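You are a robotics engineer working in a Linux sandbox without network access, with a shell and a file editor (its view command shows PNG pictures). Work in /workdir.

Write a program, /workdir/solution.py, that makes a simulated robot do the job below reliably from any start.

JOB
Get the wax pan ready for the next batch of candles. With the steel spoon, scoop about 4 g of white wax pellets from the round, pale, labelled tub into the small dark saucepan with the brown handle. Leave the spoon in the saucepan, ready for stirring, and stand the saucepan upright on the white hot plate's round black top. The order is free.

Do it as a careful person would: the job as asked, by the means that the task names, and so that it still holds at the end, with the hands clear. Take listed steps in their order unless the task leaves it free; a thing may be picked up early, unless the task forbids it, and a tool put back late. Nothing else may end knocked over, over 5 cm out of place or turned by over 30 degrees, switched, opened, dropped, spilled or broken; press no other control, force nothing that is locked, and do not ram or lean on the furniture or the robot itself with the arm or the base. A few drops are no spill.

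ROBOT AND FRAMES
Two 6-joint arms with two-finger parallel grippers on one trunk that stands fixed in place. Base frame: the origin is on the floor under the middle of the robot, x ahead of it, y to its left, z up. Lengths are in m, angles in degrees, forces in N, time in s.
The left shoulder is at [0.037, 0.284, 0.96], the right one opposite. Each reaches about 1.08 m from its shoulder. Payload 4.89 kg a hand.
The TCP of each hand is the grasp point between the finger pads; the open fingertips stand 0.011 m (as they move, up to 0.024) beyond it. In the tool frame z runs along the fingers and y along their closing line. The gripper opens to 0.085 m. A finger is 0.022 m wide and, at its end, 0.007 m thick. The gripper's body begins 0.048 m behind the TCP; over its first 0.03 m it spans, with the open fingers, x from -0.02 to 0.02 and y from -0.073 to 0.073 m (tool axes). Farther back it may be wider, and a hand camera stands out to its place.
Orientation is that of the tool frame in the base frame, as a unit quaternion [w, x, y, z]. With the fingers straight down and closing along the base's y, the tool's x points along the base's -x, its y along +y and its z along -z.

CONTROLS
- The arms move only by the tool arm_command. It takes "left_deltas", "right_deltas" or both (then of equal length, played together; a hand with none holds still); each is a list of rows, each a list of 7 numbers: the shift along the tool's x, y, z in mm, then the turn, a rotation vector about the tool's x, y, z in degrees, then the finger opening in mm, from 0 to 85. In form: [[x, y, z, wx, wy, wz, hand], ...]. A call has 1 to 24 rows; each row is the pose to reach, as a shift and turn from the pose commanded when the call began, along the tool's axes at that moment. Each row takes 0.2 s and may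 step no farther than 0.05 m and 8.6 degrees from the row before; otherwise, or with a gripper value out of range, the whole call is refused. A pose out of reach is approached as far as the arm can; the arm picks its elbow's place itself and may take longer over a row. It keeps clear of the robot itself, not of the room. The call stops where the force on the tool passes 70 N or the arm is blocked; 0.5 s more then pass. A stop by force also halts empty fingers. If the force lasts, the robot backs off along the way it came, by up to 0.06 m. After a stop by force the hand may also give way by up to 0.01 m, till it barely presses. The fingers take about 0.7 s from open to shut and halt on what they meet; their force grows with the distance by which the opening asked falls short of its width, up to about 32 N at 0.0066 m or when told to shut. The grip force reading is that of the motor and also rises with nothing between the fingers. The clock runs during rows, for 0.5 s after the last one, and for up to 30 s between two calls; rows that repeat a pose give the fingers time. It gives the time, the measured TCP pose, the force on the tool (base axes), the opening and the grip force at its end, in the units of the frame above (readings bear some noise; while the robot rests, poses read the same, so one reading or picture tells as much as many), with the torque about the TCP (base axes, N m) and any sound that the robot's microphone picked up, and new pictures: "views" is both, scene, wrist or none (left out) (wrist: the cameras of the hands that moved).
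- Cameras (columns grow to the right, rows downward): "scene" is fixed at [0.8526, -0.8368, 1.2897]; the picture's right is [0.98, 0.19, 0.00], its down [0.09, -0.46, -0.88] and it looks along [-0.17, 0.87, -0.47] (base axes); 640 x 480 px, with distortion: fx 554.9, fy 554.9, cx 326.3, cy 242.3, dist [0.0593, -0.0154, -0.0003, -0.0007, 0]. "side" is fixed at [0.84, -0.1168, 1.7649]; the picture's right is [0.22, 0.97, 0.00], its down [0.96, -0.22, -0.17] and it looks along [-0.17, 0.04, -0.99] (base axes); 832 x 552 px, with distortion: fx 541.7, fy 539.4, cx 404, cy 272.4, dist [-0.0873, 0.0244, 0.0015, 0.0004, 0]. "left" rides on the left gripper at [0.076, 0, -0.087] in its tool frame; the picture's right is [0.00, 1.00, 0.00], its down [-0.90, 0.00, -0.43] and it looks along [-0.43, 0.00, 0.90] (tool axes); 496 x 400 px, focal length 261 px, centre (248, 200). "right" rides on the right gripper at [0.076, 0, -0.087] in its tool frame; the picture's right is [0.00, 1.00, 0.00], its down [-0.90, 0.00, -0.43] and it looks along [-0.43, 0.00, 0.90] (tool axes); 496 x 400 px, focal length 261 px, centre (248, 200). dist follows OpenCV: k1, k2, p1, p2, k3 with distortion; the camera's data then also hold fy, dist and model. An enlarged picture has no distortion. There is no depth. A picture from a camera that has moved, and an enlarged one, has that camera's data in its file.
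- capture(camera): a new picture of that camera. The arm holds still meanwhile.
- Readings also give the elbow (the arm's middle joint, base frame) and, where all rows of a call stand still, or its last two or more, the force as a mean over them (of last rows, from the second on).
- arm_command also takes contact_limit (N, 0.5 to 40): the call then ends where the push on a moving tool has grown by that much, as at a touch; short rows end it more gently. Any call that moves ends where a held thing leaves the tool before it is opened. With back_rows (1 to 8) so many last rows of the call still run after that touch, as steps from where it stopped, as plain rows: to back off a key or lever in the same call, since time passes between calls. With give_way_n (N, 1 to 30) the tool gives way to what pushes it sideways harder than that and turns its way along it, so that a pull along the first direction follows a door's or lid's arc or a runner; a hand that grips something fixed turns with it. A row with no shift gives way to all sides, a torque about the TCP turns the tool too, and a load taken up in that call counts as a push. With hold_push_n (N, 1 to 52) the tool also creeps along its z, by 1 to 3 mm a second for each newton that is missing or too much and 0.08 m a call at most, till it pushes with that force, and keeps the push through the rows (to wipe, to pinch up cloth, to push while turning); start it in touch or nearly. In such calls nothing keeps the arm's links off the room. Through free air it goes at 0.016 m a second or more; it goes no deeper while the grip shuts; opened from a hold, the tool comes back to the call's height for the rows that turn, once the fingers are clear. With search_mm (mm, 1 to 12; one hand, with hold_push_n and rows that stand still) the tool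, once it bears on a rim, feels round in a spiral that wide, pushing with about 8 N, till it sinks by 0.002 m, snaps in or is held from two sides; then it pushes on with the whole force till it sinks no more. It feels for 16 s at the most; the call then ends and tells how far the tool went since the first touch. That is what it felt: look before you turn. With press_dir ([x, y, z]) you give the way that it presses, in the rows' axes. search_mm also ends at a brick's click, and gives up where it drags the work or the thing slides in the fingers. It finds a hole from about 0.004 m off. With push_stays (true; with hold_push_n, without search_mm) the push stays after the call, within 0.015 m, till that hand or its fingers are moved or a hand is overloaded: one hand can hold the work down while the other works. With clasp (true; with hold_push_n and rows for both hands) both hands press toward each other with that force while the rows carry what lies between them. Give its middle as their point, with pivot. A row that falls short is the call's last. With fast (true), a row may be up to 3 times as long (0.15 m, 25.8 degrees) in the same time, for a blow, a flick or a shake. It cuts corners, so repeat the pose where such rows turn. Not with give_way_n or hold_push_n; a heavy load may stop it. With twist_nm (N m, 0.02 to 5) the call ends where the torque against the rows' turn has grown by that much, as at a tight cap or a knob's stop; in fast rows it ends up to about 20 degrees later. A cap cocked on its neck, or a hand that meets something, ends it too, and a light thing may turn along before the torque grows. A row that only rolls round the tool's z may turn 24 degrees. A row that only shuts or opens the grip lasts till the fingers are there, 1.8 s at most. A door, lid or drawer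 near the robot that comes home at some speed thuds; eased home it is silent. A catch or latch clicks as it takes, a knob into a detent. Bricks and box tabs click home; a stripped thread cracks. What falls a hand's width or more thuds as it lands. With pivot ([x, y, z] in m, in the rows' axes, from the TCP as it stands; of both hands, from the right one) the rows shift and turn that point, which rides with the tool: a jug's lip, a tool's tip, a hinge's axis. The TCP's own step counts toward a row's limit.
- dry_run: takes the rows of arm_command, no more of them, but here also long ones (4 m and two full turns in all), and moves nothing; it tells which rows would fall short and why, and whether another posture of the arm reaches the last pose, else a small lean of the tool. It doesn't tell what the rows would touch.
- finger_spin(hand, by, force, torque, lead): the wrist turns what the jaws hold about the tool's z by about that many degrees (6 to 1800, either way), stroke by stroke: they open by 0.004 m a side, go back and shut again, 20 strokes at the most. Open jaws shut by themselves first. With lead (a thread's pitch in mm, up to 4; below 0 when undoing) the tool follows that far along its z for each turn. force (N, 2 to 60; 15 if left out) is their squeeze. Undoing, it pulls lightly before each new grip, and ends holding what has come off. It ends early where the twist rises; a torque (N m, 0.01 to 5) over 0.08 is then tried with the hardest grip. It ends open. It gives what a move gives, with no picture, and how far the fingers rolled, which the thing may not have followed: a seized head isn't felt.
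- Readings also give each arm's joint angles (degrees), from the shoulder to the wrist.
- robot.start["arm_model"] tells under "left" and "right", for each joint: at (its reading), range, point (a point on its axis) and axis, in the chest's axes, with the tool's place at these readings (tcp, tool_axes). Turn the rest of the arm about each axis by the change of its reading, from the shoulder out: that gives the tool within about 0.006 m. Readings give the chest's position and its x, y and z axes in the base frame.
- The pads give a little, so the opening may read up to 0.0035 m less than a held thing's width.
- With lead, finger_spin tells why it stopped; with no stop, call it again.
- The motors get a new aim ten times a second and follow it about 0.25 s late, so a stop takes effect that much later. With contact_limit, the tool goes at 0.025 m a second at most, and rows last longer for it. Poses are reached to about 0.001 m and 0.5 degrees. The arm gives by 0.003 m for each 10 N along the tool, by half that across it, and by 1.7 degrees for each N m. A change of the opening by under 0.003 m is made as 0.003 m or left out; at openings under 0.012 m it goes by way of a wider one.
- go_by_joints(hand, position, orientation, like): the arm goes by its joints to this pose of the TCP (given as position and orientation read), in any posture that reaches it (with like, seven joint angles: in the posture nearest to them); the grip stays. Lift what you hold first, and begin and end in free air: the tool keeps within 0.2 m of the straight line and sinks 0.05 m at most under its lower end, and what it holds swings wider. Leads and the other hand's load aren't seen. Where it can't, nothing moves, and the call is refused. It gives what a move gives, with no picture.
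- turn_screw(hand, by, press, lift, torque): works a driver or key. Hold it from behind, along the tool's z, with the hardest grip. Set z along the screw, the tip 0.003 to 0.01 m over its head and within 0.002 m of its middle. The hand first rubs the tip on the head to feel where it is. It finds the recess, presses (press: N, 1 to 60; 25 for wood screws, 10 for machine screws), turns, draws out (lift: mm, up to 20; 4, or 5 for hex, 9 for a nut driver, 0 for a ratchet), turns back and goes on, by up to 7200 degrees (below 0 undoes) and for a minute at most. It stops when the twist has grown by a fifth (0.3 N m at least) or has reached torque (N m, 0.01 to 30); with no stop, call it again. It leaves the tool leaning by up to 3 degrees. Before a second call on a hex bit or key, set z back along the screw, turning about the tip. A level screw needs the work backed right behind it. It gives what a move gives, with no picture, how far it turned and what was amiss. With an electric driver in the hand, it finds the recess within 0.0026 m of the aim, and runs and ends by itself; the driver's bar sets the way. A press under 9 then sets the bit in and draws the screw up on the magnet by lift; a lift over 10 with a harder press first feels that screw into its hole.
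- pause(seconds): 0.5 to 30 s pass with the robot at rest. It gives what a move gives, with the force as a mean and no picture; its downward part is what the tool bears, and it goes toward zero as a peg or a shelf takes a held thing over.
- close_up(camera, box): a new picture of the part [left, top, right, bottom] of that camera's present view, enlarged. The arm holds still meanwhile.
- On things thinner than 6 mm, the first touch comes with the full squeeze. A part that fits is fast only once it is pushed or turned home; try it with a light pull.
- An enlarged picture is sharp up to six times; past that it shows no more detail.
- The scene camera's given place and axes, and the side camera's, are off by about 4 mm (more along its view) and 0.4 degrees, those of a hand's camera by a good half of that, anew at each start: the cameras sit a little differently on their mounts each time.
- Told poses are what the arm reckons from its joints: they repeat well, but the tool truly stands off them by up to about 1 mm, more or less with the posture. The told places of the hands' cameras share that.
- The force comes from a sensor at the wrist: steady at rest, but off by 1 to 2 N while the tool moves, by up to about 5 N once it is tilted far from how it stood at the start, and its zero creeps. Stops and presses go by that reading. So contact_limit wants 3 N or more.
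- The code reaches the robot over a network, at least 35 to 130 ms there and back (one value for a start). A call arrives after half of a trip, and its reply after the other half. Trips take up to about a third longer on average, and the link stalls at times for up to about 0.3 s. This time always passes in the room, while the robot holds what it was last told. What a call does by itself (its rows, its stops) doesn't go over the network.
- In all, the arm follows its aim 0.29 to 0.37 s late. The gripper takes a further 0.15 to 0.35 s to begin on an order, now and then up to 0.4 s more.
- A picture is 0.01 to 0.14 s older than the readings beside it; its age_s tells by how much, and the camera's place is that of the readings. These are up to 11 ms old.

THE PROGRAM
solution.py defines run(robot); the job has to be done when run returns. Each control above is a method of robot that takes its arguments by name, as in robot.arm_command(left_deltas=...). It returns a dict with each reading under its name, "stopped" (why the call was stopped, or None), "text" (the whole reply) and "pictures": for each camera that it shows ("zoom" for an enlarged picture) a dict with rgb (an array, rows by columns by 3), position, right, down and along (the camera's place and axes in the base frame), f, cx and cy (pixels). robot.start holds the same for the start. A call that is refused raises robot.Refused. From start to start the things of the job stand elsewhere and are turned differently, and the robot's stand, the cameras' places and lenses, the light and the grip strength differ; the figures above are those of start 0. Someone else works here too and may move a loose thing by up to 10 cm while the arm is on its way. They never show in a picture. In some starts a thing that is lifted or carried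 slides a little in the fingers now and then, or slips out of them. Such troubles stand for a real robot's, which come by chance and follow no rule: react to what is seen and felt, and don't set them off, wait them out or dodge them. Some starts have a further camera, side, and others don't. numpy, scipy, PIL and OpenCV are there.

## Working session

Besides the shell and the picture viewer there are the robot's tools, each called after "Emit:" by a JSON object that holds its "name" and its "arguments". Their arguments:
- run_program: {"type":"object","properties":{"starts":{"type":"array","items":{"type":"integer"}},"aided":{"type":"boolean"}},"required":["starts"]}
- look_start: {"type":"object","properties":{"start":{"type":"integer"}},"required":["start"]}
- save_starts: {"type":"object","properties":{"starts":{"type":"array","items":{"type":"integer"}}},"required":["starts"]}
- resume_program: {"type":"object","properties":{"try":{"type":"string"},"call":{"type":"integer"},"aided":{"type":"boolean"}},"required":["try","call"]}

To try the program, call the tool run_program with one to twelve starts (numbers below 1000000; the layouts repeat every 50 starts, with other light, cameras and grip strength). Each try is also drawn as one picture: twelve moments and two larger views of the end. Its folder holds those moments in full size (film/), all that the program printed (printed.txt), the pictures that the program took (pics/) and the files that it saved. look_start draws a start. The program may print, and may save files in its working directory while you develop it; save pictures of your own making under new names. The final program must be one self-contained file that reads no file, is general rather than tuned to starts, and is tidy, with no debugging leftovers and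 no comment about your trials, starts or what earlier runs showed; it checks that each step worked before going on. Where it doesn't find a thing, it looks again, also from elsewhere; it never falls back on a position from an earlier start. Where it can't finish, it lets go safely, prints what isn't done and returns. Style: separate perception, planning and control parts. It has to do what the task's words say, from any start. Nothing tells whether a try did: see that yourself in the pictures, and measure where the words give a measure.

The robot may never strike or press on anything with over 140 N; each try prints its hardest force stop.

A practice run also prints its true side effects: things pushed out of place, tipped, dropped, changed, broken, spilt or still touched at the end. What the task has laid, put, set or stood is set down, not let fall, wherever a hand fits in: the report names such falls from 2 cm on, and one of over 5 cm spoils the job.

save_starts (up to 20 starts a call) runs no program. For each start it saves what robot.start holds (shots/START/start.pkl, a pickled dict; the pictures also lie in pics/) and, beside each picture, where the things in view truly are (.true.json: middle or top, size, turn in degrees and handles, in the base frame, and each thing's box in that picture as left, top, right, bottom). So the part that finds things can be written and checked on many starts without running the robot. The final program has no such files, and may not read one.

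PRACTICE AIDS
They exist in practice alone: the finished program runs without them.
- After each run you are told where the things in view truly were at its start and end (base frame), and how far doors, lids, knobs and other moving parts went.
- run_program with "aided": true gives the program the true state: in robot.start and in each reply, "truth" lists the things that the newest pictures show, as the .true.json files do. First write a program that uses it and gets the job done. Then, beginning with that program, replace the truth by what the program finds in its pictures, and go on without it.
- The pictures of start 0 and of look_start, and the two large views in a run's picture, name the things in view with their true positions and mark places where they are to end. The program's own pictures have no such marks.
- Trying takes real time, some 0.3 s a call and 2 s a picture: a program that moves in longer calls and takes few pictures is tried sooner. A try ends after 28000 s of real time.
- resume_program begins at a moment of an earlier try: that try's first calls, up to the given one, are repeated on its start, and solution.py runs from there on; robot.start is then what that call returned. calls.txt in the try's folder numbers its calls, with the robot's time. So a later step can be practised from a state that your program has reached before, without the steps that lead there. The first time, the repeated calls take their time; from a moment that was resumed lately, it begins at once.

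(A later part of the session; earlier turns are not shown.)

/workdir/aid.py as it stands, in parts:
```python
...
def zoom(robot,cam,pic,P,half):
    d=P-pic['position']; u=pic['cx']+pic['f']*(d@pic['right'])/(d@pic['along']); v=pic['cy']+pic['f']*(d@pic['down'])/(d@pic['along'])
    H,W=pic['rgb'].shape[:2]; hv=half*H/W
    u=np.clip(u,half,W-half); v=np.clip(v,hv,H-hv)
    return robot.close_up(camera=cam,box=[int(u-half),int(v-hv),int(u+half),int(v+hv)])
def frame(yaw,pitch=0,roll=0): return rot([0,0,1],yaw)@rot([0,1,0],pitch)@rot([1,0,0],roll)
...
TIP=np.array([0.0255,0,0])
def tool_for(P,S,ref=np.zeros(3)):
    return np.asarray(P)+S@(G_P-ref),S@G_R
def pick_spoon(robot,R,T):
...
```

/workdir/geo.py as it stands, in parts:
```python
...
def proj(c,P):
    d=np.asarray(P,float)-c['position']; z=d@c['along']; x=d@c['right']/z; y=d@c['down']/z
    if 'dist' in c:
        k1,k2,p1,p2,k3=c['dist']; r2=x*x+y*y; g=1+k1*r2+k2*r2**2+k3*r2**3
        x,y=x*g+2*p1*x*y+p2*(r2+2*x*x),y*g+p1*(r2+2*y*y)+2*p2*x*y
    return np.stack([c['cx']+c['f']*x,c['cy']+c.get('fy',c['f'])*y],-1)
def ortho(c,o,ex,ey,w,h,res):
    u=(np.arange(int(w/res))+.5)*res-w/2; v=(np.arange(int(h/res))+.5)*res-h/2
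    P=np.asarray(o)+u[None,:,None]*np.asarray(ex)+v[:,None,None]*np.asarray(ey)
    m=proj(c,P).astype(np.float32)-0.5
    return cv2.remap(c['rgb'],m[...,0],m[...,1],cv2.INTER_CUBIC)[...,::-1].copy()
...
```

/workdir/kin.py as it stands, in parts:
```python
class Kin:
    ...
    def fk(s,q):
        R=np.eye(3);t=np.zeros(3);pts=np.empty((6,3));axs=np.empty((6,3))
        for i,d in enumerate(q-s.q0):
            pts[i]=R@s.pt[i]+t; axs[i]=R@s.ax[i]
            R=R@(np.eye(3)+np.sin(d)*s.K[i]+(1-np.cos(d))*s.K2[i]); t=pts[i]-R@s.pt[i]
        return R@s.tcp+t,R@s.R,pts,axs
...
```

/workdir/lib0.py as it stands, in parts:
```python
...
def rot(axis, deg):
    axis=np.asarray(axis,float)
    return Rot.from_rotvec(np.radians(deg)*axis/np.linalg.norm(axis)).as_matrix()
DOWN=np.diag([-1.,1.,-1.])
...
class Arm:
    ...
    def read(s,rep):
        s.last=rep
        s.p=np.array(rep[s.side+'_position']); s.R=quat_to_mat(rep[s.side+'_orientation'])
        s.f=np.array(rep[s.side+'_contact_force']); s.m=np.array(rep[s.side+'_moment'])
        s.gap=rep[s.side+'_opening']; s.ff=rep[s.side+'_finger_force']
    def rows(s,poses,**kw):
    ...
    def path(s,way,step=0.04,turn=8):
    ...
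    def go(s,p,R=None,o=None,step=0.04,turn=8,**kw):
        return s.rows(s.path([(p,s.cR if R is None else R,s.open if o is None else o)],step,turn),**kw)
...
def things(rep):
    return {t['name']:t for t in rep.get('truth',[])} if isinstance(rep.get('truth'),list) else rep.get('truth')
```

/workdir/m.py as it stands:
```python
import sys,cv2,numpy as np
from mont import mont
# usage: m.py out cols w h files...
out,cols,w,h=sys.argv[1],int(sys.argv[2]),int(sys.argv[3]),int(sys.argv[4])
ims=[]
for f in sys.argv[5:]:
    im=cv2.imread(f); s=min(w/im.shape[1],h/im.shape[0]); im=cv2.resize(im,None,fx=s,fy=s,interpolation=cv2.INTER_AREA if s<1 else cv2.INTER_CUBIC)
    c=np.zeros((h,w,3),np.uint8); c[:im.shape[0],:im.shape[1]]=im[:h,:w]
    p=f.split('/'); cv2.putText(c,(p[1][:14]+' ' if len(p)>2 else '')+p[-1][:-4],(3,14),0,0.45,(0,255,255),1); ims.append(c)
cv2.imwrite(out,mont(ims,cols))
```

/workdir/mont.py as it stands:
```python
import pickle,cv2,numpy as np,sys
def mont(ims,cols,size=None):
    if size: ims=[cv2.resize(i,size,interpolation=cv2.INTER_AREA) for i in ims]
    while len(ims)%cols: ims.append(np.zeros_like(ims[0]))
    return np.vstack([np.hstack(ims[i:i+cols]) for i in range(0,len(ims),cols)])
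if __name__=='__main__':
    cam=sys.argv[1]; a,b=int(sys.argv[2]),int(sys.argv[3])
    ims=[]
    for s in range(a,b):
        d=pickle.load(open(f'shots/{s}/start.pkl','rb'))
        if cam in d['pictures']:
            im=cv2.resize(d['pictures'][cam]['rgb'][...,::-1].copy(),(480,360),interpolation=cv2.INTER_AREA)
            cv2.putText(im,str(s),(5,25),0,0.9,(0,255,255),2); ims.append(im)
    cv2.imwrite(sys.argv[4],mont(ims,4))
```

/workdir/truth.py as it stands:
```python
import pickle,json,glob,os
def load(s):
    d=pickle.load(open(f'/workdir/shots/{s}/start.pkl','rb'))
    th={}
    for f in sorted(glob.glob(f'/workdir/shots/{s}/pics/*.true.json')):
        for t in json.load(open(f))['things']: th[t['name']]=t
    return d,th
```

```bash
cd /workdir; ls -la --time-style=full-iso runs/017_start*/log.txt runs/016_start*/log.txt; ls runs/017_start8/pics | grep png; python m.py tmp/m.png 3 560 430 runs/017_start8/film/{06,08}*.png $(ls runs/017_start8/pics/*_left.png | sed -n '2p;4p;5p;8p')
```

```text
-rw-r--r-- 1 agent agent 703 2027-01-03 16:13:01.526861749 +0000 runs/016_start10/log.txt
-rw-r--r-- 1 agent agent 699 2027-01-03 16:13:41.462344075 +0000 runs/016_start11/log.txt
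-rw-r--r-- 1 agent agent 698 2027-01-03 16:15:25.818696461 +0000 runs/016_start13/log.txt
-rw-r--r-- 1 agent agent 702 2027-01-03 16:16:54.329777671 +0000 runs/016_start14/log.txt
-rw-r--r-- 1 agent agent 699 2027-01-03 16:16:09.750926010 +0000 runs/016_start3/log.txt
-rw-r--r-- 1 agent agent 699 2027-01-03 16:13:57.362551552 +0000 runs/016_start7/log.txt
-rw-r--r-- 1 agent agent 698 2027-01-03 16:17:14.002747240 +0000 runs/016_start8/log.txt
-rw-r--r-- 1 agent agent 700 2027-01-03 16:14:31.661158110 +0000 runs/016_start9/log.txt
-rw-r--r-- 1 agent agent 757 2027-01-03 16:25:30.584739082 +0000 runs/017_start13/log.txt
-rw-r--r-- 1 agent agent 779 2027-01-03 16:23:45.247913941 +0000 runs/017_start14/log.txt
-rw-r--r-- 1 agent agent 770 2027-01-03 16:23:39.587495873 +0000 runs/017_start3/log.txt
-rw-r--r-- 1 agent agent 769 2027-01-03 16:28:58.884012099 +0000 runs/017_start8/log.txt
000_left.png
000_right.png
000_scene.png
000_side.png
005_left.png
006_left.png
010_left.png
015_left.png
015_scene.png
016_left.png
017_left.png
018_left.png
020_left.png
021_left.png
023_left.png
```

View /workdir/tmp/m.png

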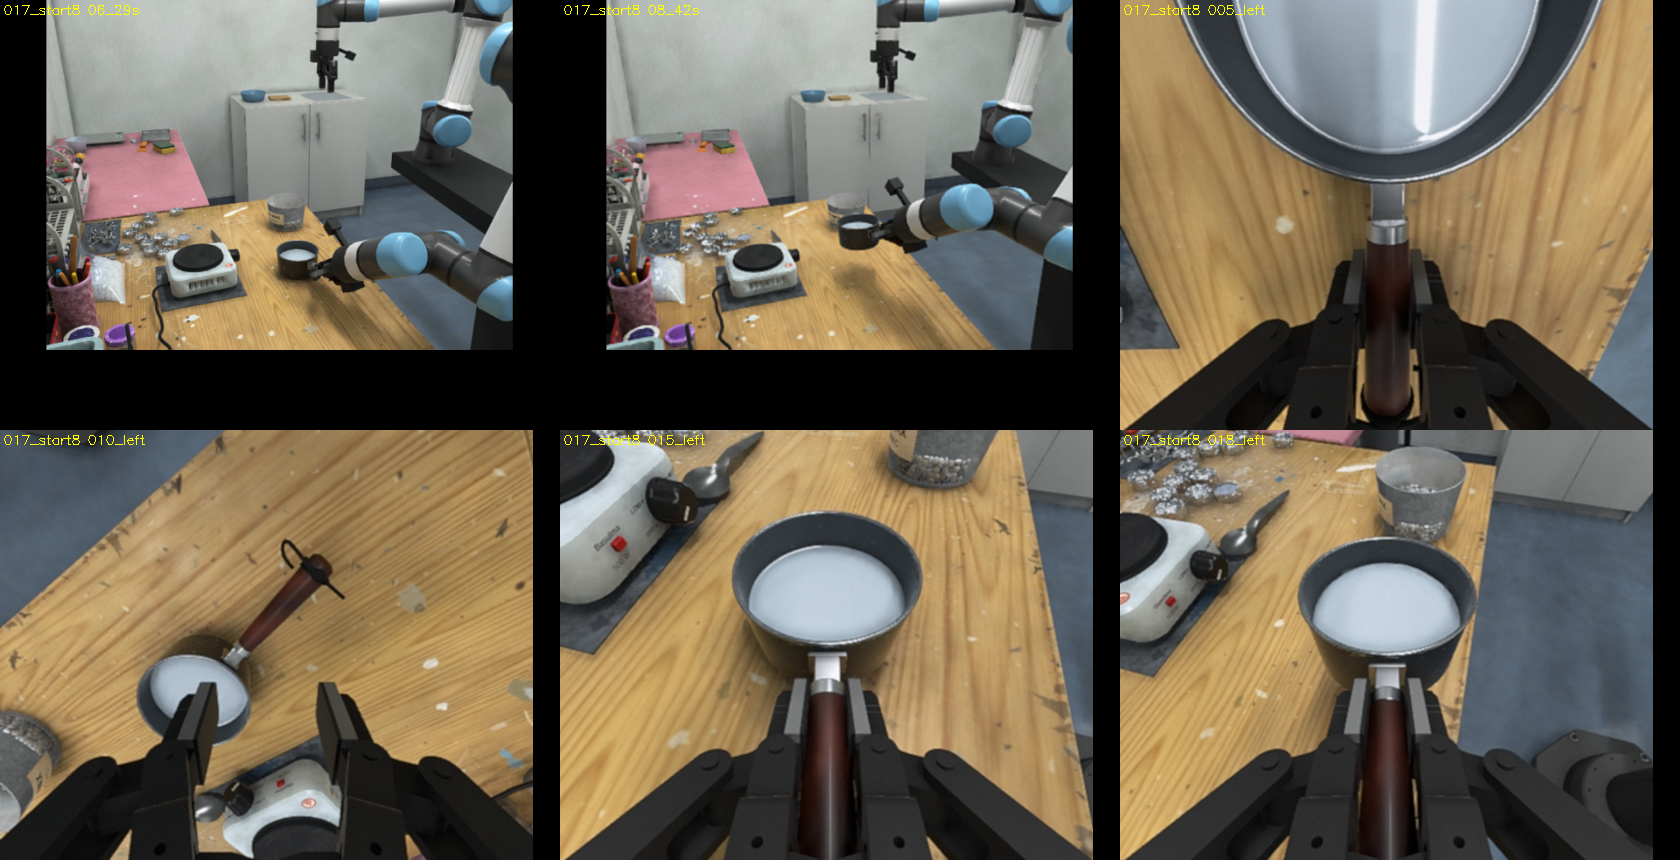

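```bash
cd /workdir; ls runs | tr '\n' ' '; echo; for r in runs/0{08,09,10,11,12}_*; do echo $r $(ls $r/pics | grep -c png); done; f=$(grep -l "0.042" runs/*/solution.py | tail -1); echo $f; sed -n '/^def run/,$p' $f; python - <<'EOF'
from truth import load
import numpy as np
F=[]
for s in range(40):
    d,t=load(s)
    F.append([d['pictures'][c]['f'] for c in ('left','right')])
    for c,p in d['pictures'].items():
        if s<2 or (c in('left','right') and 'dist' in p) or p.get('model','x') not in ('x',d['pictures']['side'].get('model')): print(s,c,p['rgb'].shape,{k:v for k,v in p.items() if k not in('rgb','position','right','down','along')})
print(np.min(F,0),np.max(F,0))
print(d['arm_model']['right'])
EOF
```

```text
003_start0 004_start0 005_start0 006_start0 007_start0 008_start0 009_start0 010_start0 011_start0 012_start0 013_start0 014_start0 015_start0 016_start10 016_start11 016_start13 016_start14 016_start3 016_start7 016_start8 016_start9 017_start13 017_start14 017_start3 017_start8 
runs/008_start0 1
runs/009_start0 4
runs/010_start0 4
runs/011_start0 38
runs/012_start0 38
runs/013_start0/solution.py
def run(robot):
    T=things(robot.start)
    R=Arm(robot,'right'); L=Arm(robot,'left')
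    tub=np.array(T['wax pellet tub']['centre']); pan=np.array(T['wax pan']['centre']); py=T['wax pan']['yaw']
    pan[:2]-=0.0575*frame(py)[:2,0]; pan[2]=TABLE
    hp=np.array(T['hot plate ring']['top'])
    gp,gM=pan_grip(32)
    def hold(c,yaw,o=0): return (np.asarray(c)+frame(yaw)@gp,frame(yaw)@gM,o)
    def tp(r):
        t=things(r); 
        for n in ('wax pan','steel spoon'):
            if n in t: print('    ',n,t[n]['centre'],t[n]['yaw'],t[n]['tilt'],t[n]['foot_top_z'])
    L.rows(L.path([hold(pan+[0,0,0.10],py,45)]),views='wrist'); L.show('above')
    L.rows(L.path([hold(pan,py,45)],step=0.02),views='wrist'); L.show('at')
    L.rows([(L.cp,L.cR,0)]*2); L.show('shut')
    L.rows(L.path([hold(pan+[0,0,0.015],py)],step=0.005),views='wrist'); L.show('lift'); tp(L.last)
    L.rows(L.path([hold(pan+[0,0,0.085],py)],step=0.01),views='wrist'); L.show('lift'); tp(L.last)
    L.rows(L.path([hold(hp+[0,0,0.02],135)],step=0.012,turn=4),views='both'); L.show('over'); tp(L.last)
    L.rows(L.path([hold(hp+[0,0,-0.008],135)],step=0.002),contact_limit=4,views='wrist'); L.show('down'); tp(L.last)
    L.rows([(L.cp,L.cR,45)]*2,views='wrist'); L.show('open'); tp(L.last)
    L.go(L.cp-L.cR[:,2]*0.08); L.go([0.6,0.3,1.08],down(0))
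    pick_spoon(robot,R,T)
    def at(c,r,z,pitch,yaw,roll=0,ref=TIP): return (*tool_for(np.r_[c[:2]+r*frame(yaw)[:2,0],z],frame(yaw,pitch,roll),ref),0)
    yaw=80
    R.rows(R.path([at(tub,0.0,0.88,20,yaw),at(tub,-0.01,0.85,55,yaw),at(tub,-0.015,0.80,55,yaw)]))
    R.rows(R.path([at(tub,0.005,0.770,50,yaw),at(tub,0.038,0.769,41,yaw)],step=0.006,turn=4))
    R.rows(R.path([at(tub,0.042,0.79,30,yaw),at(tub,0.042,0.81,21,yaw),at(tub,0.042,0.845,3,yaw),at(tub,0.03,0.87,0,yaw)],step=0.006,turn=4),views='wrist')
    robot.close_up(camera='right',box=[178,0,318,113])
    O=np.zeros(3)
    R.rows(R.path([at(tub,0.03,0.91,0,yaw),at(hp,0.0,0.91,0,yaw,0,O)],step=0.015),views='wrist'); R.show('over pan')
    R.rows(R.path([at(hp,0.005,0.892,25,yaw,0,O)],step=0.01,turn=4),views='wrist')
    for roll in (-60,-90,-110,-130):
        R.rows(R.path([at(hp,0.0,0.895,40,yaw,roll,O)],step=0.02,turn=5),views='both'); R.show('roll')
    R.rows(R.path([at(hp,0.0,0.895,40,yaw,-60,O),at(hp,0.0,0.895,35,yaw,0,O)]))
    R.rows(R.path([at(hp,0.030,0.870,38,yaw),at(hp,0.032,0.850,38,yaw)],step=0.01),views='both'); R.show('dip')
    R.rows(R.path([at(hp,0.032,0.826,40,yaw)],step=0.002),contact_limit=3,views='both'); R.show('bottom'); tp(R.last)
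    R.rows([(R.cp+[0,0,0.001],R.cR,0),(R.cp+[0,0,0.001],R.cR,25),(R.cp+[0,0,0.001],R.cR,25)],views='both'); tp(R.last)
    R.go(R.cp-R.cR[:,2]*0.08,views='both'); tp(R.last)
    r=robot.pause(seconds=3)
    zoom(robot,'scene',robot.start['pictures']['scene'],hp+[0,-0.03,0.05],90)
0 scene (480, 640, 3) {'f': 554.9, 'cx': 326.3, 'cy': 242.3, 'fy': 554.9, 'dist': array([ 0.0593, -0.0154, -0.0003, -0.0007,  0.    ]), 'model': 'radial', 'age_s': 0.095}
0 right (400, 496, 3) {'f': 260.7, 'cx': 248.0, 'cy': 200.0, 'age_s': 0.028}
0 left (400, 496, 3) {'f': 260.7, 'cx': 248.0, 'cy': 200.0, 'age_s': 0.027}
0 side (552, 832, 3) {'f': 541.7, 'cx': 404.0, 'cy': 272.4, 'fy': 539.4, 'dist': array([-0.0873,  0.0244,  0.0015,  0.0004,  0.    ]), 'model': 'radial', 'age_s': 0.105}
1 scene (480, 640, 3) {'f': 552.4, 'cx': 326.3, 'cy': 242.3, 'fy': 552.5, 'dist': array([ 0.0593, -0.0154, -0.0003, -0.0007,  0.    ]), 'model': 'radial', 'age_s': 0.044}
1 right (400, 496, 3) {'f': 260.7, 'cx': 248.0, 'cy': 200.0, 'age_s': 0.049}
1 left (400, 496, 3) {'f': 260.7, 'cx': 248.0, 'cy': 200.0, 'age_s': 0.046}
1 side (552, 832, 3) {'f': 481.5, 'cx': 404.0, 'cy': 272.4, 'fy': 479.5, 'dist': array([-0.0873,  0.0244,  0.0015,  0.0004,  0.    ]), 'model': 'radial', 'age_s': 0.056}
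[260.7 260.7] [260.7 260.7]
{'at': [5.36, 9.43, 0.0, 83.59, 93.0, 90.02, 5.44], 'range': [[-170.0, 170.0], [-95.0, 112.0], [0.0, 0.0], [2.0, 164.0], [-66.0, 273.0], [-170.0, 170.0], [-175.0, 175.0]], 'point': [[0.06, -0.42, 0.0], [0.0471, -0.2826, 0.0], [0.0471, -0.2826, 0.0], [0.1287, -0.4065, 0.4193], [0.5184, -0.37, 0.3986], [0.5066, -0.2435, 0.3986], [0.6061, -0.2342, 0.2985]], 'axis': [[0.0, 0.0, 1.0], [-0.0933, 0.9956, 0.0], [0.0, 0.0, 0.0], [-0.0933, 0.9956, 0.0], [0.0933, -0.9956, 0.0], [-0.9956, -0.0933, 0.0004], [-0.0003, -0.0003, -1.0]], 'slides': [False, False, False, False, False, False, False], 'tcp': [0.6061, -0.2343, 0.1565], 'tool_axes': [[-1.0, 0.0015, 0.0003], [0.0015, 1.0, -0.0003], [-0.0003, -0.0003, -1.0]]}
```

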